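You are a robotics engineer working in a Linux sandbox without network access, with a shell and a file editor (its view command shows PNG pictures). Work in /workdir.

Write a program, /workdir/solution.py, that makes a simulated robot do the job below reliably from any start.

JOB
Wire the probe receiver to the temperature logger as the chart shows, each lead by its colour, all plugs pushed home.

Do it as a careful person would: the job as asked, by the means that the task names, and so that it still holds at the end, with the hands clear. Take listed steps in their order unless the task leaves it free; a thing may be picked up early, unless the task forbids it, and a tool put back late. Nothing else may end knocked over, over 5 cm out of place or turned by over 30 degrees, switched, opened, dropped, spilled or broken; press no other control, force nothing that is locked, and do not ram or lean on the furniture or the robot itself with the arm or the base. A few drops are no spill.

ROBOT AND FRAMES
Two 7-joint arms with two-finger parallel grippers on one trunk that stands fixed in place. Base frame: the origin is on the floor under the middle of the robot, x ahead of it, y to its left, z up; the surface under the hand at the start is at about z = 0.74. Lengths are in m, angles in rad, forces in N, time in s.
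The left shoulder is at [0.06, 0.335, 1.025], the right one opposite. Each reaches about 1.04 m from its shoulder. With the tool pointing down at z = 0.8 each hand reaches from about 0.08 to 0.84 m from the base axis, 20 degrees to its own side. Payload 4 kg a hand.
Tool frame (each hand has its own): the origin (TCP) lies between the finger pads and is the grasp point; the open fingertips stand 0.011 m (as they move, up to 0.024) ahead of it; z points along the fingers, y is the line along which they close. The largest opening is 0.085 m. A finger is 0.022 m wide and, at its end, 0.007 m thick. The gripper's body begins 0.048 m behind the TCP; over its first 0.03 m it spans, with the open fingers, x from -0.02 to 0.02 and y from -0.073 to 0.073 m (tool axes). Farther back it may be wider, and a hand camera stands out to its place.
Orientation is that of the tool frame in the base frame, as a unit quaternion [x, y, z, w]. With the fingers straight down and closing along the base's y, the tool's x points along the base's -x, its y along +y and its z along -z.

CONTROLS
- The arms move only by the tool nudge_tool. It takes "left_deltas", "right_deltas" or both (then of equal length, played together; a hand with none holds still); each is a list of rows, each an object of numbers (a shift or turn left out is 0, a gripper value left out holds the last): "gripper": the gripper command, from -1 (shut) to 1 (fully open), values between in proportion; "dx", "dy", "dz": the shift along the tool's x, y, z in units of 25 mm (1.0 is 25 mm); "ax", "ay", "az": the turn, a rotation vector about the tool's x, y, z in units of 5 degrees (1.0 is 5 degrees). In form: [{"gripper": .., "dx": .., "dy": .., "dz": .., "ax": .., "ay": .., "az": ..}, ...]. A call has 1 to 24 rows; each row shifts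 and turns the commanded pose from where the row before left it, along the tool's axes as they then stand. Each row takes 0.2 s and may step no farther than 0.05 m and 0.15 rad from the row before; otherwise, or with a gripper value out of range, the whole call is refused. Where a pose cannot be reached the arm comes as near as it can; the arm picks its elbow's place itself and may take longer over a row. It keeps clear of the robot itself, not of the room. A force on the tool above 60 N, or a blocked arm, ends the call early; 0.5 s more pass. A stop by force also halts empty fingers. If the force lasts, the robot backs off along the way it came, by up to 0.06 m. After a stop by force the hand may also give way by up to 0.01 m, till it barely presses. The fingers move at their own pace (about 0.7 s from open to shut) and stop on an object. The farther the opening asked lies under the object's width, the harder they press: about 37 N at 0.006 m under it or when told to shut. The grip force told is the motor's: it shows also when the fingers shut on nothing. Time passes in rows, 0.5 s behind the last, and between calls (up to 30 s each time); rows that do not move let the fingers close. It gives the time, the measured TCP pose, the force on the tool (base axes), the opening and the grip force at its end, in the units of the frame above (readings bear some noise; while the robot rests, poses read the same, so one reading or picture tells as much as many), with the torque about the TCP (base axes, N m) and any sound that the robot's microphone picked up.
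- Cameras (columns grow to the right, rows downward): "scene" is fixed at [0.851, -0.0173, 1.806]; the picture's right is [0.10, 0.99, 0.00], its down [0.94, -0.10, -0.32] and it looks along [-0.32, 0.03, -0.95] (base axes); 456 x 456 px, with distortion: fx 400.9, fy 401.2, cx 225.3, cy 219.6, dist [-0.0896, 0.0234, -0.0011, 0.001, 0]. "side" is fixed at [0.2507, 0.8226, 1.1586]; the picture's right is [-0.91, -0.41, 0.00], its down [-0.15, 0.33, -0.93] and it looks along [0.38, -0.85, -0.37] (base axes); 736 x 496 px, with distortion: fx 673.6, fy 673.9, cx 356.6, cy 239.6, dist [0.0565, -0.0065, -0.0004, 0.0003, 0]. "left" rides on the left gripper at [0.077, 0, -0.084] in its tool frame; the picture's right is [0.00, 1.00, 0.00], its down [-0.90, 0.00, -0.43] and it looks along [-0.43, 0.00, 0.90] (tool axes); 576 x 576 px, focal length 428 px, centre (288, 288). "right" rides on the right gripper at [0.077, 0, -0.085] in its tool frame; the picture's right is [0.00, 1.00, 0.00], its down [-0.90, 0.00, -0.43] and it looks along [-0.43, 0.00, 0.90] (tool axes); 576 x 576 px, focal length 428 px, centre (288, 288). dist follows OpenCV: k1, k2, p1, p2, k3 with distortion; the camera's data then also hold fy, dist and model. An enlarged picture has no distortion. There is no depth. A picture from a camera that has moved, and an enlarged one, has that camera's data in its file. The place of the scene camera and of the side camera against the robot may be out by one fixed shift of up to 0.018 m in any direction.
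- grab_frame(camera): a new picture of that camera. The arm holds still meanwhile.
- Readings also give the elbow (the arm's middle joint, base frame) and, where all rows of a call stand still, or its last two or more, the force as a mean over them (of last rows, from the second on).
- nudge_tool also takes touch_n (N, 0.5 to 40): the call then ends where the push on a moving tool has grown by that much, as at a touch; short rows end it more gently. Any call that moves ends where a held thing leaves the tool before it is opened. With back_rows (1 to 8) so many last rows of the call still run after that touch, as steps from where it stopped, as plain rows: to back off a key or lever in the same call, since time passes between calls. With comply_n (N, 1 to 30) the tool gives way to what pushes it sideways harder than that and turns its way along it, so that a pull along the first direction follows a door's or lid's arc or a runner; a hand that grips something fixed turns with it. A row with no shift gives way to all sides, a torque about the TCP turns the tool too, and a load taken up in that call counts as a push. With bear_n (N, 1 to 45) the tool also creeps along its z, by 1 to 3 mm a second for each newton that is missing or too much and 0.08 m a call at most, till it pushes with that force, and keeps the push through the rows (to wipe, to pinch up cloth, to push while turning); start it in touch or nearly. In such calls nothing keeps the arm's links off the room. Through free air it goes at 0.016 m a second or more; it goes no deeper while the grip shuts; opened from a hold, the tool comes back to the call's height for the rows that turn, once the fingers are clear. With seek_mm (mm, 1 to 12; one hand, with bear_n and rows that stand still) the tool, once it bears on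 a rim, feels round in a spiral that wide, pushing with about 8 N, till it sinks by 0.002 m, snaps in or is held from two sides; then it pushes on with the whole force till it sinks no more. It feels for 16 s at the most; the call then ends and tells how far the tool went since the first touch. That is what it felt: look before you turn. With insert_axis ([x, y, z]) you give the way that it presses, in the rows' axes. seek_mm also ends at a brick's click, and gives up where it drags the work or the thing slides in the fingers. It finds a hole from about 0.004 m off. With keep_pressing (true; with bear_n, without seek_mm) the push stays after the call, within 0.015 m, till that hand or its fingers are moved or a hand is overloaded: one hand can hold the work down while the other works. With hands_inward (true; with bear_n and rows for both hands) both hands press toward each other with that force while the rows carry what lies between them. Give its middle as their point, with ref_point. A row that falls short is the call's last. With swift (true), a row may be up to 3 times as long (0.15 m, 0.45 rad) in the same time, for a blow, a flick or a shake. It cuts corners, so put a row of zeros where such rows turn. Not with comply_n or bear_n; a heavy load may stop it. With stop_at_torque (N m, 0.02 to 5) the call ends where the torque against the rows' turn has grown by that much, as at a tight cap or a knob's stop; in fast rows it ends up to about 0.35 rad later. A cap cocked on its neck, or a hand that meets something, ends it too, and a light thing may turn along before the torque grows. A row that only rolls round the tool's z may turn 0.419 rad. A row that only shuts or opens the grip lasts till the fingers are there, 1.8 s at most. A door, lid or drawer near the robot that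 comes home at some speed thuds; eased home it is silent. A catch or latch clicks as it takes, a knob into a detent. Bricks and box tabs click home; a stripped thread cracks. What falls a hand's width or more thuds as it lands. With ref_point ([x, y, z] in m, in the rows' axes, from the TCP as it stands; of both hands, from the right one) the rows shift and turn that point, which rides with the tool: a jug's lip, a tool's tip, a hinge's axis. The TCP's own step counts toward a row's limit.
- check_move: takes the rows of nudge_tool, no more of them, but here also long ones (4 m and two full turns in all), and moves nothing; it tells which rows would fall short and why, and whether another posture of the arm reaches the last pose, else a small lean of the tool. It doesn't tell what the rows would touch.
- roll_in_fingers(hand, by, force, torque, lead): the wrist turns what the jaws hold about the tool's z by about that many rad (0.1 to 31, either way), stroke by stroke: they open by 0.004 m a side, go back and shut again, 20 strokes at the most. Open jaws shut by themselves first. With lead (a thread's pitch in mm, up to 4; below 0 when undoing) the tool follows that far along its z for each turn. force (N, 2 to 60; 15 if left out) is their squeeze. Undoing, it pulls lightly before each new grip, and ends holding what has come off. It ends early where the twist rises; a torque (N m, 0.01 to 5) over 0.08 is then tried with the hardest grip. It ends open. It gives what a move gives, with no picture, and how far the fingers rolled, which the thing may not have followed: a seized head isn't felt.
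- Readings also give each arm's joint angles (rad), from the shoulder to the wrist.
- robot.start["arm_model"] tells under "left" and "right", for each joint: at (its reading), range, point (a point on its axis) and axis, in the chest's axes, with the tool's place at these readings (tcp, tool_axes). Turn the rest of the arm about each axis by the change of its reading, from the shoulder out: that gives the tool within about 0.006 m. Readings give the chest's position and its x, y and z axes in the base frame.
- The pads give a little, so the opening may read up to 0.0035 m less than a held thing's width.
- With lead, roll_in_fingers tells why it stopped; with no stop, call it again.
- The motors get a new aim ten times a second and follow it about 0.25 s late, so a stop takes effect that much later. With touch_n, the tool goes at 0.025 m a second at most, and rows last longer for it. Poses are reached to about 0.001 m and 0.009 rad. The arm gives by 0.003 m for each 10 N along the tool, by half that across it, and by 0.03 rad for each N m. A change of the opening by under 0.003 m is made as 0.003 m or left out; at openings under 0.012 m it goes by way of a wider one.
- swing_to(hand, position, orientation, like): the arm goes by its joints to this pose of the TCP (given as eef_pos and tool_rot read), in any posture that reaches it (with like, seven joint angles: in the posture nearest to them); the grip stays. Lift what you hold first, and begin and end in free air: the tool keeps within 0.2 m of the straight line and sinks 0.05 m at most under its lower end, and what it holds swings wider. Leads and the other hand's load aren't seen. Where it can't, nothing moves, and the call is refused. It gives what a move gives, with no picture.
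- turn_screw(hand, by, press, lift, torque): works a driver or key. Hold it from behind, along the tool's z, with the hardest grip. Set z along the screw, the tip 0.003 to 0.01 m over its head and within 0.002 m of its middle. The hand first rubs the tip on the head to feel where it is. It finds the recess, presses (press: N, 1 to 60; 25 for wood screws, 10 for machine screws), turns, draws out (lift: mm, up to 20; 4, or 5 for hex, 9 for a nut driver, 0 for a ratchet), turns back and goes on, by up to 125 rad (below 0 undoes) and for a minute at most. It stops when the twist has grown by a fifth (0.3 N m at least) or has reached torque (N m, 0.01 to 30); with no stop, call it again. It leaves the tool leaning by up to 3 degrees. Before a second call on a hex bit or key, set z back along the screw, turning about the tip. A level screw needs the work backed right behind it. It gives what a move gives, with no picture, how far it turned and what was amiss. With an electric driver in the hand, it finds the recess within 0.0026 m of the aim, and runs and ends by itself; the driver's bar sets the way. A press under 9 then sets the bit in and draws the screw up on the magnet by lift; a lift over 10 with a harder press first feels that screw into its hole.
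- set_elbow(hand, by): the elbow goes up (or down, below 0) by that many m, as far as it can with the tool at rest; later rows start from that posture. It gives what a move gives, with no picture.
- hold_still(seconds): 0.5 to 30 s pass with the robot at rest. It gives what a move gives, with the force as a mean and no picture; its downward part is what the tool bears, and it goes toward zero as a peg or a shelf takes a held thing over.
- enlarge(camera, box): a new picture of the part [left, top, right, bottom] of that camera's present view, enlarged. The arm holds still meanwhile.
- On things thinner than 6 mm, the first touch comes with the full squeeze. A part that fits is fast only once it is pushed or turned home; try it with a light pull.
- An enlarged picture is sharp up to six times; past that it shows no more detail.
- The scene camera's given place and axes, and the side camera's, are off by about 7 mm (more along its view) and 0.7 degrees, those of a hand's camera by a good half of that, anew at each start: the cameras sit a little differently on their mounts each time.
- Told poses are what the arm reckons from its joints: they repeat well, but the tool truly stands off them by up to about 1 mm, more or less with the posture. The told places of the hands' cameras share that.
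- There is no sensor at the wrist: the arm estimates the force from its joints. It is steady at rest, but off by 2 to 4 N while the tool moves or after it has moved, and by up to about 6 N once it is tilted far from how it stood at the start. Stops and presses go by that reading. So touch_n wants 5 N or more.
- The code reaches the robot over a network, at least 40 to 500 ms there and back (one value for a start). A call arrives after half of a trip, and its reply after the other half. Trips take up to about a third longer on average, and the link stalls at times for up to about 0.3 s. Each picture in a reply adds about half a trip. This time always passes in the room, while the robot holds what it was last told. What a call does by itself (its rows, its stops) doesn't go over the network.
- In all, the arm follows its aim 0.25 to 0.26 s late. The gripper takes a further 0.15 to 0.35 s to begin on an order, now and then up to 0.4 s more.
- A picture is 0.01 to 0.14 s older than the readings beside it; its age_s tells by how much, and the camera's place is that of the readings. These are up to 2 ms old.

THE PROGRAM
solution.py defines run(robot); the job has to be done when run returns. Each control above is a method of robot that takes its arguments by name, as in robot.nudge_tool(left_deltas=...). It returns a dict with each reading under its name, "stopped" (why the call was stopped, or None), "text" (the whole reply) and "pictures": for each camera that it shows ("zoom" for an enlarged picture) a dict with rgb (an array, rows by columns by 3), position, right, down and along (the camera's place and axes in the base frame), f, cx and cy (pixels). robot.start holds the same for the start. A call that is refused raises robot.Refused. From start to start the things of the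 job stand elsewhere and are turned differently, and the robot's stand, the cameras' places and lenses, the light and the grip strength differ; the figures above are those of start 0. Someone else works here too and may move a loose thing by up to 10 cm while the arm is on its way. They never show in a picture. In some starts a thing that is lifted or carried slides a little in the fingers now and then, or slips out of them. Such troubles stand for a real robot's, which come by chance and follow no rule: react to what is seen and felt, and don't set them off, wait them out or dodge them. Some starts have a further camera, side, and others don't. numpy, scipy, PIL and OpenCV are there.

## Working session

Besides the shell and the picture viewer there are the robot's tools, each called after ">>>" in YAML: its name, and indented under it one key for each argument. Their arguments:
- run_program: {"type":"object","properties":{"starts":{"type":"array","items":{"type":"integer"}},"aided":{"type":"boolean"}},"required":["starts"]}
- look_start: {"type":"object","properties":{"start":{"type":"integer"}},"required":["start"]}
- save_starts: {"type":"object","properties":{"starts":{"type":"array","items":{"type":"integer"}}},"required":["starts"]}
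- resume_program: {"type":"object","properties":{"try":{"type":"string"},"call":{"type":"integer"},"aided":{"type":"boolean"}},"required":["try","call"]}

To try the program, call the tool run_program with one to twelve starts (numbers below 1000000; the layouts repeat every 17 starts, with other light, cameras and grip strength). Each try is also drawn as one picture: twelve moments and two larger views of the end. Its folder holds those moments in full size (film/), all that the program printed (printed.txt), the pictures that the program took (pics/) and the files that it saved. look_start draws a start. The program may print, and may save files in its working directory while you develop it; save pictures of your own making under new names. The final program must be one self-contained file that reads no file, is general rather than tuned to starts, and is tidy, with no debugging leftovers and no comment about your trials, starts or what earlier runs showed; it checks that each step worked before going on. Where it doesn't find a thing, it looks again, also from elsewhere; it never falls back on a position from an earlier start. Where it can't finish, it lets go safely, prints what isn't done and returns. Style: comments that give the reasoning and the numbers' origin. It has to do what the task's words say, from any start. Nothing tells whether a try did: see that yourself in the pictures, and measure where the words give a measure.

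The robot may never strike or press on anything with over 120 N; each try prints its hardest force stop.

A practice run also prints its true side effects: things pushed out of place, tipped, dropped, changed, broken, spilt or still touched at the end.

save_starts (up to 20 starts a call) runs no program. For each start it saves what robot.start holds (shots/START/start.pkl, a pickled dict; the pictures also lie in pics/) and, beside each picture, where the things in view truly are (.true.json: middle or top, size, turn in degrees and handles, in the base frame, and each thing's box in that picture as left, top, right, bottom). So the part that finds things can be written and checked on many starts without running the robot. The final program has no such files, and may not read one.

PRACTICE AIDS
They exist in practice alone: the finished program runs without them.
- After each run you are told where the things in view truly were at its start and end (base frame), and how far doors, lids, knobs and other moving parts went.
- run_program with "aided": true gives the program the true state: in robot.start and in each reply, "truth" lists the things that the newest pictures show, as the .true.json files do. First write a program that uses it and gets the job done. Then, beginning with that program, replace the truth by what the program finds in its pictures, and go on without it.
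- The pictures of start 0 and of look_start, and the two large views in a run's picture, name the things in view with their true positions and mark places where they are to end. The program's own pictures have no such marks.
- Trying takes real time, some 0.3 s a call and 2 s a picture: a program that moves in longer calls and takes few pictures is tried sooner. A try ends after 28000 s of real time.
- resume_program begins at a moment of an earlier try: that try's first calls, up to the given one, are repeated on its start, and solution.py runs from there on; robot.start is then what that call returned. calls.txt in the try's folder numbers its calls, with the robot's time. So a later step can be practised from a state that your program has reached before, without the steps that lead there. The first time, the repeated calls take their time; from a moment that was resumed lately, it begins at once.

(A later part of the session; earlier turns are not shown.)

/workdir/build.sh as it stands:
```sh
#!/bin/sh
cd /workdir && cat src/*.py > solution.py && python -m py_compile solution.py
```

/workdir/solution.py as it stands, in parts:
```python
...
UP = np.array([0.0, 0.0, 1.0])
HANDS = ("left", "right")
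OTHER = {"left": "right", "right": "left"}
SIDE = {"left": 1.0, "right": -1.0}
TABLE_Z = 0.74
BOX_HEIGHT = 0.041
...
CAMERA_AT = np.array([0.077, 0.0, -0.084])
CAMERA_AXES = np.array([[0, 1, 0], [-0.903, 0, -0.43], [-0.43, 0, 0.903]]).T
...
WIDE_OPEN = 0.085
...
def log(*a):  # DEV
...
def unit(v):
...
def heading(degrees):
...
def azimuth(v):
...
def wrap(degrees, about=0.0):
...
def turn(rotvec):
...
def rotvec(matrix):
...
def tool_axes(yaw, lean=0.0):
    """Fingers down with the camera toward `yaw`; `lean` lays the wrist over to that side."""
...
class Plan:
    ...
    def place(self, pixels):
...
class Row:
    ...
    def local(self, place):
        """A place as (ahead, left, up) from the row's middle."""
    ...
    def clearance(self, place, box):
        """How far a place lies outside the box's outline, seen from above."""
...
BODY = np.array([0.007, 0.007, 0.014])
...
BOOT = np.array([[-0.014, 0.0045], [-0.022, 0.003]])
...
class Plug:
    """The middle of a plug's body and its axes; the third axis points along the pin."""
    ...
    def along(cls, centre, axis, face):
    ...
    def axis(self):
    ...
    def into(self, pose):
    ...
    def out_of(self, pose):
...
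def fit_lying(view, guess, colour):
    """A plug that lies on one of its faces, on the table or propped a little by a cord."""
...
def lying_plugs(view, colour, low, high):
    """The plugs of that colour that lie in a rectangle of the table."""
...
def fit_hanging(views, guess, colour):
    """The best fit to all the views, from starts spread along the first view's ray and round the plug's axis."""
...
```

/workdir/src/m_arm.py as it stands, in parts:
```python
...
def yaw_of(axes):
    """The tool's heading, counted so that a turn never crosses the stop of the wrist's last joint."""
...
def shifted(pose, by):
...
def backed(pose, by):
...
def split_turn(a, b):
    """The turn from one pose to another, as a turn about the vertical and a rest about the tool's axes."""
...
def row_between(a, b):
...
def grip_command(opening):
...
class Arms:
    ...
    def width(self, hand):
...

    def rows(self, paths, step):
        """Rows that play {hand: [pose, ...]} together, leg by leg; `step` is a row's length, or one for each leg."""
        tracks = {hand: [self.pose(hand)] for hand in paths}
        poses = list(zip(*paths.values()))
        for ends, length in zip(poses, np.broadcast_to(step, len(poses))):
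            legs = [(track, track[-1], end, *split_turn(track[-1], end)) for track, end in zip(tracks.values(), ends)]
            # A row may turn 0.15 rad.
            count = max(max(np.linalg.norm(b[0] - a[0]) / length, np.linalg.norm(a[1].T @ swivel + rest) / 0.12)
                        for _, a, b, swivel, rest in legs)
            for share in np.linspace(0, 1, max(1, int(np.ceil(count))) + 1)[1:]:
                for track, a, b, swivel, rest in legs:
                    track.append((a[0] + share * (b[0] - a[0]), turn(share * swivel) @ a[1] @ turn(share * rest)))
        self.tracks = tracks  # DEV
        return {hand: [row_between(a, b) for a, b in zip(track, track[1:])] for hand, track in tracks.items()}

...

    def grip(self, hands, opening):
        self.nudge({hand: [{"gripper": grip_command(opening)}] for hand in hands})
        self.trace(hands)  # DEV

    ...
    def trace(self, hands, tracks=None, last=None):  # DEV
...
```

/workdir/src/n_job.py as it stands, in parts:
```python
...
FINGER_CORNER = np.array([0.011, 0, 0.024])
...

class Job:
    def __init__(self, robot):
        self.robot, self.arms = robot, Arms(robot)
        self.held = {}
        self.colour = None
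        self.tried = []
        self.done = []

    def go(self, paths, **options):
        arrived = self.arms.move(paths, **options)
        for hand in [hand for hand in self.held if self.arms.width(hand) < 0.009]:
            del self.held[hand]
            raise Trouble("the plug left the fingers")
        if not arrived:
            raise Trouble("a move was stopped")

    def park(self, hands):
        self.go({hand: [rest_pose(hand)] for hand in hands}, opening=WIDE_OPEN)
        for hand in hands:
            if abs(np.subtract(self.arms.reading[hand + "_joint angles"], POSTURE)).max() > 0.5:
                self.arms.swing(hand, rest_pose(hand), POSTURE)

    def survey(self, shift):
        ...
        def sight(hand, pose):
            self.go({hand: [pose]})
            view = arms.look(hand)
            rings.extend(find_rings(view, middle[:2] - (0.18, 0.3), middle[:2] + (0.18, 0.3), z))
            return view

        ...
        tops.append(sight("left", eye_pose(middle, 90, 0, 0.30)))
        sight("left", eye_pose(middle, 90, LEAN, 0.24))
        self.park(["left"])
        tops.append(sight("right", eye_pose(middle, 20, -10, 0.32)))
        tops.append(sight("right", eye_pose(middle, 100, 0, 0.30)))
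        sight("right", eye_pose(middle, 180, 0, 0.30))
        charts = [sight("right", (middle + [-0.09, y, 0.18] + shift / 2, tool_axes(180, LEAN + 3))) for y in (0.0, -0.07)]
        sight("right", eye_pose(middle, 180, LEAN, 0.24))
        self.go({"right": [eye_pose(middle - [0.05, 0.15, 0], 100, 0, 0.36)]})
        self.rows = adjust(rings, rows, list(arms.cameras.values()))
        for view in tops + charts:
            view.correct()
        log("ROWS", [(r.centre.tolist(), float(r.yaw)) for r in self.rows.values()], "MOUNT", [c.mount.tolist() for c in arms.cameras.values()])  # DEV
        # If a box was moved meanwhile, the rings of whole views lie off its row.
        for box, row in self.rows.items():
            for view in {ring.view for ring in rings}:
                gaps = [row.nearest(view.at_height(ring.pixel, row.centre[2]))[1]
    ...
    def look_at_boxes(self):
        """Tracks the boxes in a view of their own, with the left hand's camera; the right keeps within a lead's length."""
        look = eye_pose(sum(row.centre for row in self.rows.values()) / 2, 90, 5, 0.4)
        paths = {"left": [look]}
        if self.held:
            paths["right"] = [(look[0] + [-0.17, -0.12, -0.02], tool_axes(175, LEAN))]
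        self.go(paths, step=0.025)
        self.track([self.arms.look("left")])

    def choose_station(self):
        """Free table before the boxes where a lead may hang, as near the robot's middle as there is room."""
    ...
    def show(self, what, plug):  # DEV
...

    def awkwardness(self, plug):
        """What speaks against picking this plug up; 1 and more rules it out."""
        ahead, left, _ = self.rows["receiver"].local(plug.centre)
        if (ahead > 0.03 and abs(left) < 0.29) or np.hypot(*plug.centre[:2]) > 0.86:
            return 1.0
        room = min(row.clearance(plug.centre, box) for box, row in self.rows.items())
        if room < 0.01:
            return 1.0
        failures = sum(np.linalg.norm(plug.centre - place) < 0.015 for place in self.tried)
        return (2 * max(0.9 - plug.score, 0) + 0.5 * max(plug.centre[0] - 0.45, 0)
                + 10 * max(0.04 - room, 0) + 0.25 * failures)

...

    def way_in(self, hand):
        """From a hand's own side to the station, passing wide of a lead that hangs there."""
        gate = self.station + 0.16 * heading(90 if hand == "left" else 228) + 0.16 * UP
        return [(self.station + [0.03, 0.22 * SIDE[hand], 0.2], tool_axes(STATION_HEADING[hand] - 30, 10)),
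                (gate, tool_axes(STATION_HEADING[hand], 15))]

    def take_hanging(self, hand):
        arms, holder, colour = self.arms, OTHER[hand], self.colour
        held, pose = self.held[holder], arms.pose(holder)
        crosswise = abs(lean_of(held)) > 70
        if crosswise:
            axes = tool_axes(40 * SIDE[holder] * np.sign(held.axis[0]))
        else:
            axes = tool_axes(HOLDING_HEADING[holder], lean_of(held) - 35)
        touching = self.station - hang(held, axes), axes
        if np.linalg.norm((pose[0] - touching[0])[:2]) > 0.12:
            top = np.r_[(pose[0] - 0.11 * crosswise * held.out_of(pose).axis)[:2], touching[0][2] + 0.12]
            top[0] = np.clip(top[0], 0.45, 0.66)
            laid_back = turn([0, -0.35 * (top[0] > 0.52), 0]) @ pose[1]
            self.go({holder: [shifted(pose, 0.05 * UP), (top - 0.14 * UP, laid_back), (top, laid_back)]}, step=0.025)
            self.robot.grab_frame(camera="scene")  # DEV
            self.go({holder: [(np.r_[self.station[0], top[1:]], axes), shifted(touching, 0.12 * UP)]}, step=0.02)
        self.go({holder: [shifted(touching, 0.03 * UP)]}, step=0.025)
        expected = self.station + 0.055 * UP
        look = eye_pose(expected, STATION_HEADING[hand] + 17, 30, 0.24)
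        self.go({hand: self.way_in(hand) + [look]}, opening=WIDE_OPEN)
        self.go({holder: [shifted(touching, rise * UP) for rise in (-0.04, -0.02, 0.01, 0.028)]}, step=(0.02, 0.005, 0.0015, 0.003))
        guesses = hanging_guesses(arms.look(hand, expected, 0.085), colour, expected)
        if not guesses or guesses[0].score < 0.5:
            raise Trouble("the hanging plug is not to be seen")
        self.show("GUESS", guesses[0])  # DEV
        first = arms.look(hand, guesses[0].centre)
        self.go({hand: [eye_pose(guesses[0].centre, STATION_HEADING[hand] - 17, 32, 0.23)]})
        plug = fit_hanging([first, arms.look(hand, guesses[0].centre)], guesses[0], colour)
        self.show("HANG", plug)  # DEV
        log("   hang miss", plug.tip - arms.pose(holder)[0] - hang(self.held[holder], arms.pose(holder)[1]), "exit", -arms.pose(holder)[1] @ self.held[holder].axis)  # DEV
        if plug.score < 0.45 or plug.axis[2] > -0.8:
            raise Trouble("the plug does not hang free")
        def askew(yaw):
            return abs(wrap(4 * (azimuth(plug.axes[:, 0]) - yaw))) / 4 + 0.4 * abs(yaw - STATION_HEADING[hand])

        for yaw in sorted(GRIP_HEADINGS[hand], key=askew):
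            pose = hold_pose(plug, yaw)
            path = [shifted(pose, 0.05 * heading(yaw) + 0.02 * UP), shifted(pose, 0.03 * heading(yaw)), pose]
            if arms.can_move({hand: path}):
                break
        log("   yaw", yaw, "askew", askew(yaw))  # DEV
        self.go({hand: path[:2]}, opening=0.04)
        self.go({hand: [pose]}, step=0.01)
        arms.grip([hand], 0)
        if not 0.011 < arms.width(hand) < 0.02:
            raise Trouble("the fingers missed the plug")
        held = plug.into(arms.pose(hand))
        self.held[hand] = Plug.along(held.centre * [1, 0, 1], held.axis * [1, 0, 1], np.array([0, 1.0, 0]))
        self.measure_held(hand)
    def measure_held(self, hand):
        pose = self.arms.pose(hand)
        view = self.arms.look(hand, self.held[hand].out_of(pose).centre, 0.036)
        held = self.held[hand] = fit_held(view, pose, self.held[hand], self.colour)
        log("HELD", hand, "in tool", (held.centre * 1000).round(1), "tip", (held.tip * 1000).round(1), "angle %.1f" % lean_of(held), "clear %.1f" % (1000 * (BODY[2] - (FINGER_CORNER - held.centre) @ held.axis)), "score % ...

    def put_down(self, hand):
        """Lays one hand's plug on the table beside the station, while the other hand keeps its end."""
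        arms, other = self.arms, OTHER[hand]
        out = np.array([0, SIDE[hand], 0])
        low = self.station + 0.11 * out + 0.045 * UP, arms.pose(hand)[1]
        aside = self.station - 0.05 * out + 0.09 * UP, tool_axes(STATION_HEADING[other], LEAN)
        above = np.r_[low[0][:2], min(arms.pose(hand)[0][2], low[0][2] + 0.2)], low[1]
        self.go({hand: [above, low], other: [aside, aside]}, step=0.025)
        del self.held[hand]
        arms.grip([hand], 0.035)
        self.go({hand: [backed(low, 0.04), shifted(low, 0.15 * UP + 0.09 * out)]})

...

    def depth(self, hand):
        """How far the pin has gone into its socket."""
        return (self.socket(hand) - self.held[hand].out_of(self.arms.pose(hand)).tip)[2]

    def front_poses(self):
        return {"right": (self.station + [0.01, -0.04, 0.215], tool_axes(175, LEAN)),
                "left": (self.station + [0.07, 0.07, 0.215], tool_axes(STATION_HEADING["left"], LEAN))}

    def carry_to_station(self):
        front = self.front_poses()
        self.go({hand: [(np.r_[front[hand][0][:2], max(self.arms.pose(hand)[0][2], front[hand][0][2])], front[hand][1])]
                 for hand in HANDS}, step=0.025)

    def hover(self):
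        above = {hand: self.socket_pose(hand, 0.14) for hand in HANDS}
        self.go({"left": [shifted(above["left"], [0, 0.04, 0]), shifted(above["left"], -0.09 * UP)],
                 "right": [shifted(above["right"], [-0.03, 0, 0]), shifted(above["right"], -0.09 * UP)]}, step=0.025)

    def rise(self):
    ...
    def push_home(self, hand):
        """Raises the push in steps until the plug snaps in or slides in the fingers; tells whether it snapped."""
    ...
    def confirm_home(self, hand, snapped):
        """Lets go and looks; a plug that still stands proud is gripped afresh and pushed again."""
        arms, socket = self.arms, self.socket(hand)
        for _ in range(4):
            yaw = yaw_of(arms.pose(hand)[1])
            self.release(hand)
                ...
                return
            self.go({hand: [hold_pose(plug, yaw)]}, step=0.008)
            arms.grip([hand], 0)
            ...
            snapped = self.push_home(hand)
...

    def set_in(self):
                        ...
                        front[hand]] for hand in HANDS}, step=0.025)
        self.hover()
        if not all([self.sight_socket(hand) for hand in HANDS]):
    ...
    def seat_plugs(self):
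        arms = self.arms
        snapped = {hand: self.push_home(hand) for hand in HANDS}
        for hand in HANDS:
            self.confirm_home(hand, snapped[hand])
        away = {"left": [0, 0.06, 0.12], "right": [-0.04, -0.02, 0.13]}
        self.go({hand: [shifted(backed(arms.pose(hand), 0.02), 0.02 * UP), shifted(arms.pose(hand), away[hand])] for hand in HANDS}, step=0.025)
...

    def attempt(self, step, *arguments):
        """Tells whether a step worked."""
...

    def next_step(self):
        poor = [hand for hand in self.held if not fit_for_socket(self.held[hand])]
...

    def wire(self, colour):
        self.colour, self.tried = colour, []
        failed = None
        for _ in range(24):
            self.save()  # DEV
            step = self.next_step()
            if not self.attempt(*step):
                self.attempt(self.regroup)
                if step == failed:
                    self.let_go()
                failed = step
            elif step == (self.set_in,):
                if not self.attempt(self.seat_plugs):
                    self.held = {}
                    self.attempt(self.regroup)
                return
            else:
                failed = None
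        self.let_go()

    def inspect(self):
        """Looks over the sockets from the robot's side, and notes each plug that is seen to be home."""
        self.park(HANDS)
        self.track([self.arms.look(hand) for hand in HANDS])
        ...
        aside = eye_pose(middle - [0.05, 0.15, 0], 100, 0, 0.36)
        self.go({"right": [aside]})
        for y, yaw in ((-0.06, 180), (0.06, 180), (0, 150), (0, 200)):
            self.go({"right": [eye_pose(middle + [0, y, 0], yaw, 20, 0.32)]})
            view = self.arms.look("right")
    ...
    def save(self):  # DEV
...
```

```bash
cd /workdir && cp -r src src_old022 && cat > src/l_holds.py <<'E'


# ---------------------------------------------------------------- holds

# The cord leaves a plug along its axis, so the hand has to lean out of its way. At 41 degrees the cord clears
# the gripper's body, and the camera, which is then underneath, still clears the boxes.
LEAN = 41
FINGER_CORNERS = np.array([[-0.011, 0, 0.024], [0.011, 0, 0.024]])
WRIST = 0.31  # from the TCP back to the wrist's bending joint, by the arm model
SHOULDER = np.array([0.06, 0.335, 1.025])
# Points on the hand's hull with the fingers a third open: tips, links, knuckles, body and camera.
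HULL = np.array([(x, side * y, z) for side in (-1, 1) for x, y, z in (
    (-0.011, 0.021, 0.024), (0.011, 0.021, 0.024), (-0.013, 0.035, -0.02), (0.013, 0.035, -0.02),
    (-0.02, 0.062, -0.07), (0.02, 0.062, -0.07), (-0.04, 0.04, -0.14), (0.04, 0.04, -0.14), (0.1, 0.03, -0.08))])


def eye_pose(target, yaw, lean, distance):
    """The tool's pose that puts the target in the middle of its camera's picture."""
    axes = tool_axes(yaw, lean)
    return target - axes @ (CAMERA_AT + distance * CAMERA_AXES[:, 2]), axes


def hold_pose(plug, side, lean=LEAN):
    """The tool on a plug, leaning from its axis toward `side`, with the fingers 5 mm short of its front face."""
    a = plug.axis
    side = unit(side - a * (a @ side))
    c, s = np.cos(np.radians(lean)), np.sin(np.radians(lean))
    x, z = c * side + s * a, c * a - s * side
    back = FINGER_CORNERS[1] @ [s, 0, c] - BODY[2] + 0.005
    # 9 mm off the axis the pads still cover the plug's whole width.
    return plug.centre - back * a + 0.009 * side, np.column_stack([x, np.cross(z, x), z])


def over_table(pose, gap):
    """The pose, raised or lowered until the fingers stand that far above the table."""
    return shifted(pose, (TABLE_Z + gap - (pose[0] + FINGER_CORNERS @ pose[1].T)[:, 2].min()) * UP)


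def pick_pose(plug, crosswise):
    """The tool on a lying plug: from behind, as it is held for a socket, or else from straight above."""
    if crosswise:
        return over_table((plug.centre, tool_axes(wrap(2 * azimuth(plug.axis)) / 2)), 0.005)
    return over_table(hold_pose(Plug.along(plug.centre, plug.axis * [1, 1, 0], UP), UP), 0.0025)


def reach(hand, pose):
    """From a shoulder to its wrist; the arm spans 0.27 to 0.73 m of this."""
    return pose[0] - WRIST * pose[1][:, 2] - SHOULDER * [1, SIDE[hand], 1]


def lean_of(held):
    """The angle from the fingers to the pin of a held plug."""
    return float(np.degrees(np.arctan2(held.axis[0], held.axis[2])))


def fit_for_socket(held):
    """Whether the plug can go home in this hold: the fingers clear the box, and the pads reach past its axis."""
    corners = (FINGER_CORNERS - held.centre) @ np.column_stack([held.axis, np.cross([0, 1, 0], held.axis)])
    return held.score > 0.4 and abs(lean_of(held) - LEAN) < 13 and 0.002 < corners[1, 0] < 0.012 and corners[0, 1] < 0


def hanging_pose(held, axes, place):
    """The holder's pose in which the lead's other pin just touches the table at that place."""
    plug = held.out_of((np.zeros(3), axes))
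    # Hanging straight, the far pin ends 0.327 m from this boot; bending down uses up to 0.045 m and sets it 0.04 m aside.
    bend = np.arccos(np.clip(plug.axis[2], -1, 1)) / 2
    out = unit(-plug.axis * [1, 1, 0] + 1e-3 * axes[:, 2] * [1, 1, 0])
    boot = plug.centre + BOOT[1, 0] * plug.axis
    return place - boot - 0.04 * np.sin(bend) * out + (0.327 - 0.045 * (1 - np.cos(bend))) * UP, axes


def laying_axes(held, yaw):
    """The tool's axes that make a held plug level, with its pin toward `yaw`."""
    return tool_axes(yaw + 180 * (lean_of(held) < 0), abs(lean_of(held)) - 90)
E
python - <<'E'
s=open('src/n_job.py').read()
head_end=s.index('class Job:')
s='''

# ---------------------------------------------------------------- the job

BOX = {"left": "receiver", "right": "logger"}
SOCKET_HEADING = {"left": 90, "right": 180}
STATION_HEADING = {"left": 78, "right": 184}
HOLDING = {"left": (-90, 10, -25), "right": (110, 210, 0)}
POSTURE = [0, 0.44, 0, 1.24, 0, 1.07, 0]
Grasp = namedtuple("Grasp", "awkwardness hand plug crosswise")


class Trouble(Exception):
    pass


def rest_pose(hand):
    return eye_pose(np.array([0.68, 0.31 * SIDE[hand], TABLE_Z]), 0, -22, 0.45)


'''+s[head_end:]

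def sub(a,b,new):
    global s
    i=s.index(a);j=s.index(b,i)
    s=s[:i]+new+s[j:]

sub('    def go(self','    def park(','''    def go(self, paths, slack=0.002, **options):
        """Moves, and raises Trouble unless the hands end within `slack` of their goals with their plugs."""
        arrived = self.arms.move(paths, **options)
        for hand in [hand for hand in self.held if self.arms.width(hand) < 0.009]:
            del self.held[hand]
            raise Trouble("the plug left the fingers")
        if self.arms.reading["stopped"]:
            raise Trouble("a move was stopped")
        if not arrived and any(self.arms.miss(hand, path[-1]) > slack for hand, path in paths.items()):
            raise Trouble("a pose is out of reach")

''')
s=s.replace('''self.go({hand: [rest_pose(hand)] for hand in hands}, opening=WIDE_OPEN)''','''self.go({hand: [rest_pose(hand)] for hand in hands}, slack=np.inf, opening=WIDE_OPEN)''')
s=s.replace('''            if abs(np.subtract(self.arms.reading[hand + "_joint angles"], POSTURE)).max() > 0.5:''','''            if abs(np.subtract(self.arms.reading[hand + "_joint angles"], POSTURE)).max() > 0.3:''')
s=s.replace('''            self.go({hand: [pose]})
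            view = arms.look(hand)''','''            self.go({hand: [pose]}, slack=0.1)
            view = arms.look(hand)''')
s=s.replace('''self.go({"right": [eye_pose(middle - [0.05, 0.15, 0], 100, 0, 0.36)]})''','''self.go({"right": [eye_pose(middle - [0.05, 0.15, 0], 100, 0, 0.36)]}, slack=0.1)''')
s=s.replace('''        self.go(paths, step=0.025)
        self.track([self.arms.look("left")])''','''        self.go(paths, slack=0.05, step=0.025)
        self.track([self.arms.look("left")])''')

sub('    def awkwardness(','    def way_in(','''    def room(self, pose):
        """The least gap between the hand and the boxes, the arches of the wired leads and the chart."""
        receiver, logger = self.rows["receiver"], self.rows["logger"]
        gaps = []
        for point in pose[0] + HULL @ pose[1].T:
            height = point[2] - TABLE_Z
            gaps += [max(row.clearance(point, box), height - BOX_HEIGHT) for box, row in self.rows.items()]
            ahead, left, _ = receiver.local(point)
            gaps.append(max(abs(left) - 0.125, ahead - 0.01, -logger.local(point)[0] - 0.01, height - 0.18))
            x, y, _ = point - receiver.centre
            gaps.append(max(abs(y) - 0.22, 0.87 * (0.125 - x) + 0.5 * height))
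        return min(gaps)

    def grasps(self, plug):
        """The ways to pick a plug up, each with what speaks against it; 1 and more rules it out."""
        failures = sum(np.linalg.norm(plug.centre - place) < 0.015 for place in self.tried)
        for crosswise in (False, True):
            pose = pick_pose(plug, crosswise)
            hand = min(HANDS, key=lambda hand: np.linalg.norm(reach(hand, pose)))
            arm, room = reach(hand, pose), self.room(pose)
            possible = room > 0 and 0.3 < np.linalg.norm(arm) < 0.72 and (crosswise or unit(arm) @ plug.axis > -0.2)
            doubt = 2 * max(0.9 - plug.score, 0) + 30 * max(0.02 - room, 0) + 0.25 * failures + 0.3 * crosswise
            if possible and min(row.clearance(plug.centre, box) for box, row in self.rows.items()) > 0.005:
                yield Grasp(doubt, hand, plug, crosswise)

    def find(self):
        arms = self.arms
        self.park(HANDS)
        views = [arms.look(hand) for hand in HANDS]
        if not self.track(views):
            self.look_at_boxes()
            self.park(["left"])
        self.choose_station()
        plugs = lying_plugs(views[0], self.colour, (0.3, 0), (1.05, 0.65)) + lying_plugs(views[1], self.colour, (0.3, -0.65), (1.05, 0))
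        further = [(0.42, 0.1), (0.42, -0.1), (0.85, 0.4), (0.85, -0.4), (0.45, 0.5), (0.45, -0.5)]
        while True:
            grasps = [grasp for plug in plugs for grasp in self.grasps(plug)]
            best = min(grasps, key=lambda grasp: grasp.awkwardness, default=Grasp(np.inf, None, None, None))
            for g in grasps:  # DEV
                if g.plug.score > 0.6: self.show("LYING %.2f %s %s room %.3f" % (g.awkwardness, g.hand, "cross" if g.crosswise else "along", self.room(pick_pose(g.plug, g.crosswise))), g.plug)  # DEV
            if best.awkwardness < (0.6 if further else 1):
                return best
            if not further:
                raise Trouble("no plug of the lead is to be seen")
            x, y = further.pop(0)
            hand = "left" if y > 0 else "right"
            self.go({hand: [eye_pose(np.array([x, y, TABLE_Z]), 0, -25 if x > 0.6 else -10, 0.4)]}, slack=0.1)
            plugs += lying_plugs(arms.look(hand), self.colour, (x - 0.25, y - 0.27), (x + 0.25, y + 0.27))
            self.park([hand])

    def pick(self):
        arms = self.arms
        _, hand, plug, crosswise = self.find()
        self.tried.append(plug.centre)
        above = shifted(backed(pick_pose(plug, crosswise), 0.05), 0.04 * UP)
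        self.go({hand: [shifted(above, 0.12 * UP), above]}, slack=0.02, opening=0.04)
        plug = fit_lying(arms.look(hand, plug.centre), plug, self.colour)
        self.show("CLOSE", plug)  # DEV
        if plug.score < 0.5:
            raise Trouble("the plug is no longer there")
        pose = pick_pose(plug, crosswise)
        self.go({hand: [shifted(pose, 0.02 * UP)]}, step=0.02, opening=0.024)
        self.go({hand: [pose]}, step=0.004, touch_n=10)
        arms.grip([hand], 0)
        if abs(arms.width(hand) - 0.014) > 0.0015:
            raise Trouble("the fingers missed the plug")
        self.held[hand] = plug.into(arms.pose(hand))
        self.go({hand: [shifted(pose, 0.05 * UP)]}, step=0.012)
        if not crosswise:
            self.measure_held(hand)

    def hang_over(self, hand, place, axes):
        """Brings the lead to hang with its free pin 0.03 m above that place; gives the pose in which it would touch."""
        held, pose = self.held[hand], self.arms.pose(hand)
        touching = hanging_pose(held, axes, place)
        high = touching[0][2] + 0.12
        if pose[0][2] < TABLE_Z + 0.2:
            top = np.r_[(pose[0] - 0.15 * held.out_of(pose).axis)[:2], high]
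            top[0] = np.clip(top[0], 0.45, 0.64)
            laid_back = turn([0, -0.35 * (top[0] > 0.52 and pose[1][2, 2] < -0.9), 0]) @ pose[1]
            self.go({hand: [(top - 0.15 * UP, laid_back), (top, laid_back)]}, slack=0.02, step=0.025)
            self.robot.grab_frame(camera="scene")  # DEV
            self.go({hand: [(np.r_[place[0], top[1:]], axes), shifted(touching, 0.12 * UP)]}, slack=0.02, step=0.02)
        self.go({hand: [shifted(touching, 0.03 * UP)]}, step=0.02)
        return touching

    def holding_axes(self, hand):
        """The holder's axes at a hand-over, turned so that the cord is free of twist once it is plugged in."""
        plane = azimuth(self.socket("left") - self.socket("right"))
        yaw = STATION_HEADING[OTHER[hand]] + 2 * plane - sum(self.socket_heading(each, tool_axes(0)) for each in HANDS)
        low, high, lean = HOLDING[hand]
        log("   twistless yaw", wrap(yaw, (low + high) / 2), "plane", plane)  # DEV
        return tool_axes(np.clip(wrap(yaw - 10, (low + high) / 2), low, high), lean)

''')
s=s.replace('''sum(self.socket_heading(each, tool_axes(0)) for each in HANDS)''','''sum(self.socket_heading(each) for each in HANDS)''')

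sub('    def take_hanging(','        guesses = hanging_guesses','''    def take_hanging(self, hand):
        arms, holder, colour = self.arms, OTHER[hand], self.colour
        touching = self.hang_over(holder, self.station, self.holding_axes(holder))
        expected = self.station + 0.055 * UP
        look = eye_pose(expected, STATION_HEADING[hand] + 17, 30, 0.24)
        self.go({hand: self.way_in(hand) + [look]}, slack=0.05, opening=WIDE_OPEN)
        self.go({holder: [shifted(touching, rise * UP) for rise in (-0.03, -0.02, 0.01, 0.028)]}, step=(0.02, 0.005, 0.0015, 0.003))
''')
sub('        self.go({hand: [eye_pose(guesses[0].centre','        log("   yaw", yaw','''        self.go({hand: [eye_pose(guesses[0].centre, STATION_HEADING[hand] - 17, 32, 0.23)]}, slack=0.05)
        plug = fit_hanging([first, arms.look(hand, guesses[0].centre)], guesses[0], colour)
        self.show("HANG", plug)  # DEV
        log("   hang miss", plug.tip - arms.pose(holder)[0] - self.station + touching[0], "exit", -arms.pose(holder)[1] @ self.held[holder].axis)  # DEV
        if plug.score < 0.45 or plug.axis[2] > -0.8:
            raise Trouble("the plug does not hang free")

        def askew(yaw):
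            return abs(wrap(4 * (azimuth(plug.axes[:, 0]) - yaw))) / 4 + 0.4 * abs(yaw - STATION_HEADING[hand])

        for yaw in sorted(STATION_HEADING[hand] + np.arange(-24, 25, 6), key=askew):
            toward = np.degrees(np.arcsin(plug.axis @ heading(yaw)))
            pose = hold_pose(plug, heading(yaw), LEAN + np.clip(toward - 8, 0, 10))
            path = [shifted(pose, 0.05 * heading(yaw) + 0.02 * UP), shifted(pose, 0.03 * heading(yaw)), pose]
            if arms.can_move({hand: path}):
                break
''')
s=s.replace('''log("   yaw", yaw, "askew", askew(yaw))''','''log("   yaw", yaw, "askew", askew(yaw), "toward", toward)''')
s=s.replace('''(BODY[2] - (FINGER_CORNER - held.centre) @ held.axis)''','''(BODY[2] - (FINGER_CORNERS[1] - held.centre) @ held.axis)''')

sub('    def put_down(','    def depth(','''    def hand_back(self, hand):
        """Lets one hand's plug hang from the other hand again, keeping the cord from going slack."""
        arms, keeper = self.arms, OTHER[hand]
        axes = tool_axes(STATION_HEADING[hand], lean_of(self.held[hand]))
        low = self.station + 0.05 * UP - axes @ self.held[hand].tip, axes
        high = shifted(hanging_pose(self.held[keeper], self.holding_axes(keeper), self.station), 0.02 * UP)
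        if arms.pose(hand)[0][2] > arms.pose(keeper)[0][2] + 0.1:
            self.carry_to_front()
        self.go({hand: [low], keeper: [high]}, slack=0.02, step=0.02)
        del self.held[hand]
        self.withdraw(hand)

    def lay_down(self, hand):
        """Lays the lead across the station, with the held plug pointing away from the hand's own side."""
        arms, out = self.arms, np.array([0, SIDE[hand], 0])
        axes = laying_axes(self.held[hand], azimuth(-out))
        self.hang_over(hand, self.station + 0.2 * out, axes)
        end = over_table((self.station - 0.1 * out, axes), 0.005)
        self.go({hand: [shifted(end, 0.14 * out + 0.2 * UP), shifted(end, 0.04 * out + 0.04 * UP), end]}, step=(0.02, 0.02, 0.01))
        del self.held[hand]
        arms.grip([hand], 0.03)
        self.go({hand: [shifted(end, 0.05 * UP), shifted(end, 0.22 * UP + 0.15 * out)]}, slack=0.05, step=0.025)
        self.robot.grab_frame(camera="scene")  # DEV

    def socket(self, hand):
        return self.rows[BOX[hand]].sockets[self.wiring[self.colour][BOX[hand]]]

    def socket_heading(self, hand):
        for yaw in self.rows[BOX[hand]].yaw + SOCKET_HEADING[hand] + np.arange(0, 36, 5):
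            if np.linalg.norm(reach(hand, (self.socket(hand) + 0.185 * UP + 0.012 * heading(yaw), tool_axes(yaw, LEAN)))) < 0.72:
                break
        return yaw

    def socket_pose(self, hand, height):
        axes = tool_axes(self.socket_heading(hand), lean_of(self.held[hand]))
        return self.socket(hand) + height * UP - axes @ self.held[hand].tip, axes

''')
sub('    def front_poses(','    def hover(','''    def carry_to_front(self):
        self.go({"right": [(self.station + [0.01, -0.05, 0.215], tool_axes(175, LEAN))],
                 "left": [(self.station + [0.085, 0.09, 0.215], tool_axes(STATION_HEADING["left"], LEAN))]}, slack=0.02, step=0.02)
        self.robot.grab_frame(camera="scene")  # DEV

''')
s=s.replace('''self.go({hand: [hold_pose(plug, yaw)]}, step=0.008)''','''self.go({hand: [hold_pose(plug, heading(yaw))]}, step=0.008)''')
sub('        front = self.front_poses()\n        self.go({hand: [(np.r_[front','        self.hover()','''        self.carry_to_front()
''')
s=s.replace('''        snapped = {hand: self.push_home(hand) for hand in HANDS}
''','''        self.robot.grab_frame(camera="scene")  # DEV
        snapped = {hand: self.push_home(hand) for hand in HANDS}
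''')
sub('        away = {"left"','    def attempt(','''        aside = {"left": self.rows["receiver"].ahead * 0.03, "right": np.zeros(3)}
        away = {"left": [0, 0.08, 0.11], "right": [-0.05, -0.02, 0.12]}
        self.go({hand: [shifted(backed(arms.pose(hand), 0.015), aside[hand] + 0.01 * UP), shifted(arms.pose(hand), away[hand])] for hand in HANDS}, slack=0.03, step=(0.012, 0.02))
        self.go({"left": [(np.array([0.6, 0.25, 1.02]), tool_axes(70, 10))], "right": [(np.array([0.48, -0.22, 1.02]), tool_axes(120, 10))]}, slack=0.05)
        self.robot.grab_frame(camera="scene")  # DEV

    def withdraw(self, hand):
        """Opens an empty hand and takes it out of the way to its own side."""
        arms = self.arms
        arms.grip([hand], 0.035)
        pose = backed(arms.pose(hand), 0.04)
        way_out = self.way_in(hand)[::-1]
        if np.linalg.norm((pose[0] - self.station)[:2]) < 0.15 and self.held:
            path = [pose, shifted(pose, 0.04 * heading(yaw_of(pose[1])))] + way_out
        else:
            up = shifted(pose, max(TABLE_Z + 0.24 - pose[0][2], 0) * UP)
            path = [pose, up, (np.r_[way_out[1][0][:2], up[0][2]], way_out[1][1])]
        self.go({hand: path}, slack=np.inf, step=0.025)

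    def regroup(self):
        """After something went wrong: takes held plugs clear of the boxes, and empty hands out of the way."""
        arms = self.arms
        for hand in HANDS:  # DEV
            arms.look(hand)  # DEV
        self.robot.grab_frame(camera="scene")  # DEV
        if len(self.held) == 2 and self.depth("right") > -0.1 and self.rows["logger"].clearance(arms.pose("right")[0], "logger") < 0.02:
            self.rise()
            self.carry_to_front()
        for hand in HANDS:
            if hand not in self.held and arms.miss(hand, rest_pose(hand)) > 0.02:
                self.withdraw(hand)

''')
sub('    def next_step(','    def wire(','''    def next_step(self, again):
        """What to do next with the lead; `again` says that the same step has just failed twice."""
        poor = [hand for hand in self.held if again or not fit_for_socket(self.held[hand])]
        if not self.held:
            return self.pick,
        if len(self.held) == 1:
            return (self.lay_down, poor[0]) if poor else (self.take_hanging, OTHER[next(iter(self.held))])
        return (self.hand_back, poor[0]) if poor else (self.set_in,)

    def let_go(self):
        if len(self.held) == 2:
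            self.attempt(self.hand_back, "left")
        for hand in list(self.held)[:1]:
            self.attempt(self.lay_down, hand)
        self.held = {}
        self.attempt(self.regroup)

''')
sub('    def wire(','    def inspect(','''    def wire(self, colour):
        self.colour, self.tried = colour, []
        failures = 0
        for _ in range(20):
            self.save()  # DEV
            step = self.next_step(failures >= 2)
            log("STEP", self.arms.reading["clock"], step[0].__name__, step[1:])  # DEV
            if not self.attempt(*step):
                failures += 1
                self.attempt(self.regroup)
                if failures > 3:
                    self.let_go()
                    failures = 0
            elif step == (self.set_in,):
                if not self.attempt(self.seat_plugs):
                    self.held = {}
                    self.attempt(self.regroup)
                return
            else:
                failures = 0
        self.let_go()

''')
s=s.replace('''            self.go({"right": [eye_pose(middle + [0, y, 0], yaw, 20, 0.32)]})''','''            self.go({"right": [eye_pose(middle + [0, y, 0], yaw, 20, 0.32)]}, slack=0.1)''')
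s=s.replace('''self.go({"right": [aside]})''','''self.go({"right": [aside]}, slack=0.1)''')
open('src/n_job.py','w').write(s)

s=open('src/m_arm.py').read()
sub('    def rows(self','    def grip(','''    def miss(self, hand, goal):
        """How far a hand is from a pose; a turn counts as it moves a point 0.1 m away."""
        position, axes = self.pose(hand)
        return np.linalg.norm(position - goal[0]) + 0.1 * np.linalg.norm(rotvec(axes.T @ goal[1]))

    def tracks(self, paths, step):
        """Divides {hand: [pose, ...]} into rows, leg by leg; `step` is a row's length, or one for each leg."""
        tracks = {hand: [self.pose(hand)] for hand in paths}
        poses = list(zip(*paths.values()))
        for ends, length in zip(poses, np.broadcast_to(step, len(poses))):
            legs = [(track, track[-1], end, *split_turn(track[-1], end)) for track, end in zip(tracks.values(), ends)]
            # A row may turn 0.15 rad.
            count = max(max(np.linalg.norm(b[0] - a[0]) / length, np.linalg.norm(a[1].T @ swivel + rest) / 0.12)
                        for _, a, b, swivel, rest in legs)
            for share in np.linspace(0, 1, max(1, int(np.ceil(count))) + 1)[1:]:
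                for track, a, b, swivel, rest in legs:
                    track.append((a[0] + share * (b[0] - a[0]), turn(share * swivel) @ a[1] @ turn(share * rest)))
        return {hand: track[1:] for hand, track in tracks.items()}

    def rows(self, tracks):
        """The rows of one call: from where the hands are, along the first 24 poses of their tracks."""
        return {hand + "_deltas": [row_between(a, b) for a, b in zip([self.pose(hand)] + track, track[:24])]
                for hand, track in tracks.items()}

    def can_move(self, paths):
        reply = self.robot.check_move(**self.rows(self.tracks(paths, 0.04)))
        log("   CHECK", reply["text"][:300])  # DEV
        return "short by" not in reply["text"]

    def move(self, paths, step=0.04, opening=None, **options):
        """Plays the hands' paths together; tells whether they got to the end."""
        tracks = self.tracks(paths, step)
        while all(tracks.values()):
            rows = self.rows(tracks)
            if opening is not None:
                for some in rows.values():
                    some[0]["gripper"] = grip_command(opening)
            self.reading = self.robot.nudge_tool(**rows, **options)
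            self.trace(paths, tracks, 23)  # DEV
            short = "out of reach" in self.reading["text"]
            if self.reading["stopped"] or (short and any(self.miss(hand, track[:24][-1]) > 0.05 for hand, track in tracks.items())):
                return False
            tracks = {hand: track[24:] for hand, track in tracks.items()}
            if short and all(tracks.values()):
                way_back = self.tracks({hand: track[:1] for hand, track in tracks.items()}, 0.02)
                tracks = {hand: way_back[hand] + track[1:] for hand, track in tracks.items()}
        return not short

''')
open('src/m_arm.py','w').write(s)
E
./build.sh && grep -n "FINGER_CORNER\b\|put_down\|carry_to_station\|front_poses\|HOLD\b\|self.tracks =" solution.py; grep -h "out of reach" runs/022_*/trace.txt | cut -c1-330 | head -5
```

```text
   NOTE 229.0 ['left hand out of reach, approached as far as the arm can: row 1 (row 1: the arm would meet the other arm; short by 0.021 m and 0.07 rad)']
   NOTE 291.0 ['left hand out of reach, approached as far as the arm can: row 1 (row 1: the arm would meet the other arm; short by 0.019 m and 0.07 rad)']
   NOTE 385.3 ['left hand out of reach, approached as far as the arm can: row 1 (row 1: the arm would meet the other arm; short by 0.021 m and 0.07 rad)']
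   NOTE 1221.3 ['right hand out of reach, approached as far as the arm can: row 13 (row 13: joint 4 at its end (1 is at the shoulder); short by 0.018 m and 0.017 rad)']
   NOTE 584.4 ['left hand out of reach, approached as far as the arm can: row 7 (row 7: joint 4, 6 at its end (1 is at the shoulder); short by 0.007 m and 0.035 rad)', 'stops so far: 3', 'stopped in row 7 (left hand): the arm was blocked; the commanded pose is now the measured one']
```

>>> run_program:
  starts: [0,7,105,9]

```text
start 0: the program ran to its end; ended at 749 s after 448 calls; force stops 0; side effects: orange lead a is still touched; orange lead b is still touched; orange lead is still touched; picture: runs/023_start0/film.png
truly, at the start (base frame, m): red lead middle [0.619, -0.327, 0.742]; red plug middle [0.77, -0.341, 0.747], turned -95.0 degrees; red plug middle [0.468, -0.314, 0.747], turned -95.0 degrees; orange lead middle [0.575, 0.19, 0.742]; orange plug middle [0.726, 0.196, 0.747], turned -88.0 degrees; orange plug middle [0.423, 0.183, 0.747], turned -88.0 degrees; purple lead middle [0.725, 0.249, 0.743]; purple plug middle [0.87, 0.205, 0.747], turned -108.0 degrees; purple plug middle [0.576, 0.286, 0.747], turned -102.0 degrees; blue lead middle [0.629, -0.275, 0.742]; blue plug middle [0.778, -0.302, 0.747], turned -100.0 degrees; blue plug middle [0.479, -0.248, 0.747], turned -100.0 degrees; white lead middle [0.585, 0.363, 0.742]; white plug middle [0.728, 0.413, 0.747], turned -71.0 degrees; white plug middle [0.443, 0.312, 0.747], turned -71.0 degrees; yellow lead middle [0.619, 0.237, 0.743]
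truly, at the end (base frame, m): red lead middle [0.619, -0.327, 0.742]; red plug middle [0.77, -0.341, 0.747], turned -95.0 degrees; red plug middle [0.468, -0.314, 0.747], turned -95.0 degrees; orange lead middle [0.428, -0.029, 0.788]; orange plug middle [0.42, -0.047, 0.81], turned 178.0 degrees; orange plug middle [0.408, -0.045, 0.777], turned 167.0 degrees; purple lead middle [0.609, -0.081, 0.87]; purple plug middle [0.66, -0.012, 0.793], turned 0.0 degrees; purple plug middle [0.564, -0.098, 0.793], turned -84.0 degrees; blue lead middle [0.631, -0.054, 0.854]; blue plug middle [0.557, -0.022, 0.793], turned 95.0 degrees; blue plug middle [0.66, -0.05, 0.793], turned 90.0 degrees; white lead middle [0.593, -0.076, 0.814]; white plug middle [0.66, -0.088, 0.793], turned -91.0 degrees; white plug middle [0.561, -0.06, 0.793], turned 96.0 degrees; yellow lead middle [0.594, -0.176, 0.868]
EXIT too many troubles

start 7: the program ran to its end; ended at 1076 s after 590 calls; force stops 1, the hardest at 60 N; side effects: none; picture: runs/023_start7/film.png
truly, at the start (base frame, m): red lead middle [0.55, -0.287, 0.743]; red plug middle [0.702, -0.279, 0.747], turned -89.0 degrees; red plug middle [0.398, -0.298, 0.747], turned -86.0 degrees; orange lead middle [0.645, 0.198, 0.743]; orange plug middle [0.797, 0.189, 0.747], turned -93.0 degrees; orange plug middle [0.494, 0.206, 0.747], turned -93.0 degrees; purple lead middle [0.565, 0.333, 0.743]; purple plug middle [0.715, 0.323, 0.747], turned -94.0 degrees; purple plug middle [0.414, 0.342, 0.747], turned -93.0 degrees; blue lead middle [0.668, -0.304, 0.743]; blue plug middle [0.82, -0.297, 0.747], turned -88.0 degrees; blue plug middle [0.516, -0.31, 0.747], turned -89.0 degrees; white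 lead middle [0.621, 0.355, 0.743]; white plug middle [0.763, 0.407, 0.747], turned -70.0 degrees; white plug middle [0.479, 0.301, 0.747], turned -69.0 degrees; yellow lead middle [0.755, 0.203, 0.743]
truly, at the end (base frame, m): red lead middle [0.64, 0.047, 0.86]; red plug middle [0.557, 0.033, 0.793], turned 91.0 degrees; red plug middle [0.65, 0.064, 0.793], turned 179.0 degrees; orange lead middle [0.56, 0.025, 0.841]; orange plug middle [0.649, 0.026, 0.793], turned -2.0 degrees; orange plug middle [0.555, 0.071, 0.793], turned -179.0 degrees; purple lead middle [0.624, -0.054, 0.875]; purple plug middle [0.649, -0.012, 0.794], turned -91.0 degrees; purple plug middle [0.56, -0.081, 0.794], turned 1.0 degrees; blue lead middle [0.599, -0.045, 0.848]; blue plug middle [0.558, -0.005, 0.793], turned 91.0 degrees; blue plug middle [0.648, -0.05, 0.793], turned 88.0 degrees; white lead middle [0.635, -0.063, 0.829]; white plug middle [0.559, -0.043, 0.793], turned 180.0 degrees; white plug middle [0.648, -0.088, 0.794], turned 89.0 degrees; yellow lead middle [0.611, -0.148, 0.857]
All leads are wired as the chart shows.

start 105: the program ran to its end; ended at 1410 s after 769 calls; force stops 0; side effects: none; picture: runs/023_start105/film.png
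truly, at the start (base frame, m): red lead middle [0.721, -0.292, 0.743]; red plug middle [0.871, -0.289, 0.747], turned -90.0 degrees; red plug middle [0.57, -0.297, 0.747], turned -89.0 degrees; orange lead middle [0.633, 0.155, 0.743]; orange plug middle [0.781, 0.173, 0.747], turned -78.0 degrees; orange plug middle [0.484, 0.112, 0.747], turned -78.0 degrees; purple lead middle [0.779, 0.349, 0.742]; purple plug middle [0.926, 0.391, 0.747], turned -77.0 degrees; purple plug middle [0.631, 0.323, 0.747], turned -77.0 degrees; blue lead middle [0.596, -0.2, 0.742]; blue plug middle [0.745, -0.224, 0.747], turned -99.0 degrees; blue plug middle [0.446, -0.177, 0.747], turned -99.0 degrees; white lead middle [0.655, 0.377, 0.742]; white plug middle [0.805, 0.388, 0.747], turned -86.0 degrees; white plug middle [0.503, 0.365, 0.747], turned -86.0 degrees; yellow lead middle [0.591, 0.3, 0.742]
truly, at the end (base frame, m): red lead middle [0.498, -0.143, 0.742]; red plug middle [0.388, -0.094, 0.747], turned 88.0 degrees; red plug middle [0.559, -0.277, 0.747], turned 12.0 degrees; orange lead middle [0.637, 0.166, 0.743]; orange plug middle [0.781, 0.173, 0.747], turned -81.0 degrees; orange plug middle [0.512, 0.08, 0.747], turned -33.0 degrees; purple lead middle [0.673, -0.054, 0.865]; purple plug middle [0.711, 0.025, 0.793], turned -1.0 degrees; purple plug middle [0.633, -0.063, 0.793], turned -85.0 degrees; blue lead middle [0.697, -0.043, 0.848]; blue plug middle [0.626, 0.013, 0.794], turned 5.0 degrees; blue plug middle [0.711, -0.013, 0.793], turned 179.0 degrees; white lead middle [0.633, -0.072, 0.826]; white plug middle [0.71, -0.051, 0.793], turned -1.0 degrees; white plug middle [0.629, -0.025, 0.793], turned -176.0 degrees; yellow lead middle [0.663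, -0.157, 0.847]
EXIT too many troubles

start 9: the program ran to its end; ended at 131 s after 61 calls; force stops 0; side effects: none; picture: runs/023_start9/film.png
truly, at the start (base frame, m): red lead middle [0.588, -0.148, 0.742]; red plug middle [0.739, -0.153, 0.747], turned -92.0 degrees; red plug middle [0.436, -0.143, 0.747], turned -92.0 degrees; orange lead middle [0.622, 0.228, 0.742]; orange plug middle [0.77, 0.22, 0.747], turned -89.0 degrees; orange plug middle [0.467, 0.217, 0.747], turned -89.0 degrees; purple lead middle [0.615, 0.392, 0.742]; purple plug middle [0.763, 0.409, 0.747], turned -78.0 degrees; purple plug middle [0.466, 0.348, 0.747], turned -78.0 degrees; blue lead middle [0.75, -0.188, 0.743]; blue plug middle [0.899, -0.204, 0.747], turned -105.0 degrees; blue plug middle [0.607, -0.124, 0.747], turned -105.0 degrees; white lead middle [0.786, 0.471, 0.742]; white plug middle [0.936, 0.493, 0.747], turned -82.0 degrees; white plug middle [0.636, 0.448, 0.747], turned -82.0 degrees; yellow lead middle [0.743, 0.334, 0.742]
truly, at the end (base frame, m): red lead middle [0.588, -0.148, 0.742]; red plug middle [0.739, -0.153, 0.747], turned -92.0 degrees; red plug middle [0.436, -0.143, 0.747], turned -92.0 degrees; orange lead middle [0.622, 0.228, 0.742]; orange plug middle [0.77, 0.22, 0.747], turned -89.0 degrees; orange plug middle [0.467, 0.217, 0.747], turned -89.0 degrees; purple lead middle [0.615, 0.392, 0.742]; purple plug middle [0.763, 0.409, 0.747], turned -78.0 degrees; purple plug middle [0.466, 0.348, 0.747], turned -78.0 degrees; blue lead middle [0.75, -0.188, 0.743]; blue plug middle [0.899, -0.204, 0.747], turned -105.0 degrees; blue plug middle [0.607, -0.124, 0.747], turned -105.0 degrees; white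 lead middle [0.786, 0.471, 0.742]; white plug middle [0.936, 0.493, 0.747], turned -82.0 degrees; white plug middle [0.636, 0.448, 0.747], turned -82.0 degrees; yellow lead middle [0.743, 0.334, 0.742]
Not done: no lead is wired, as the sockets or the chart could not be made out.
```

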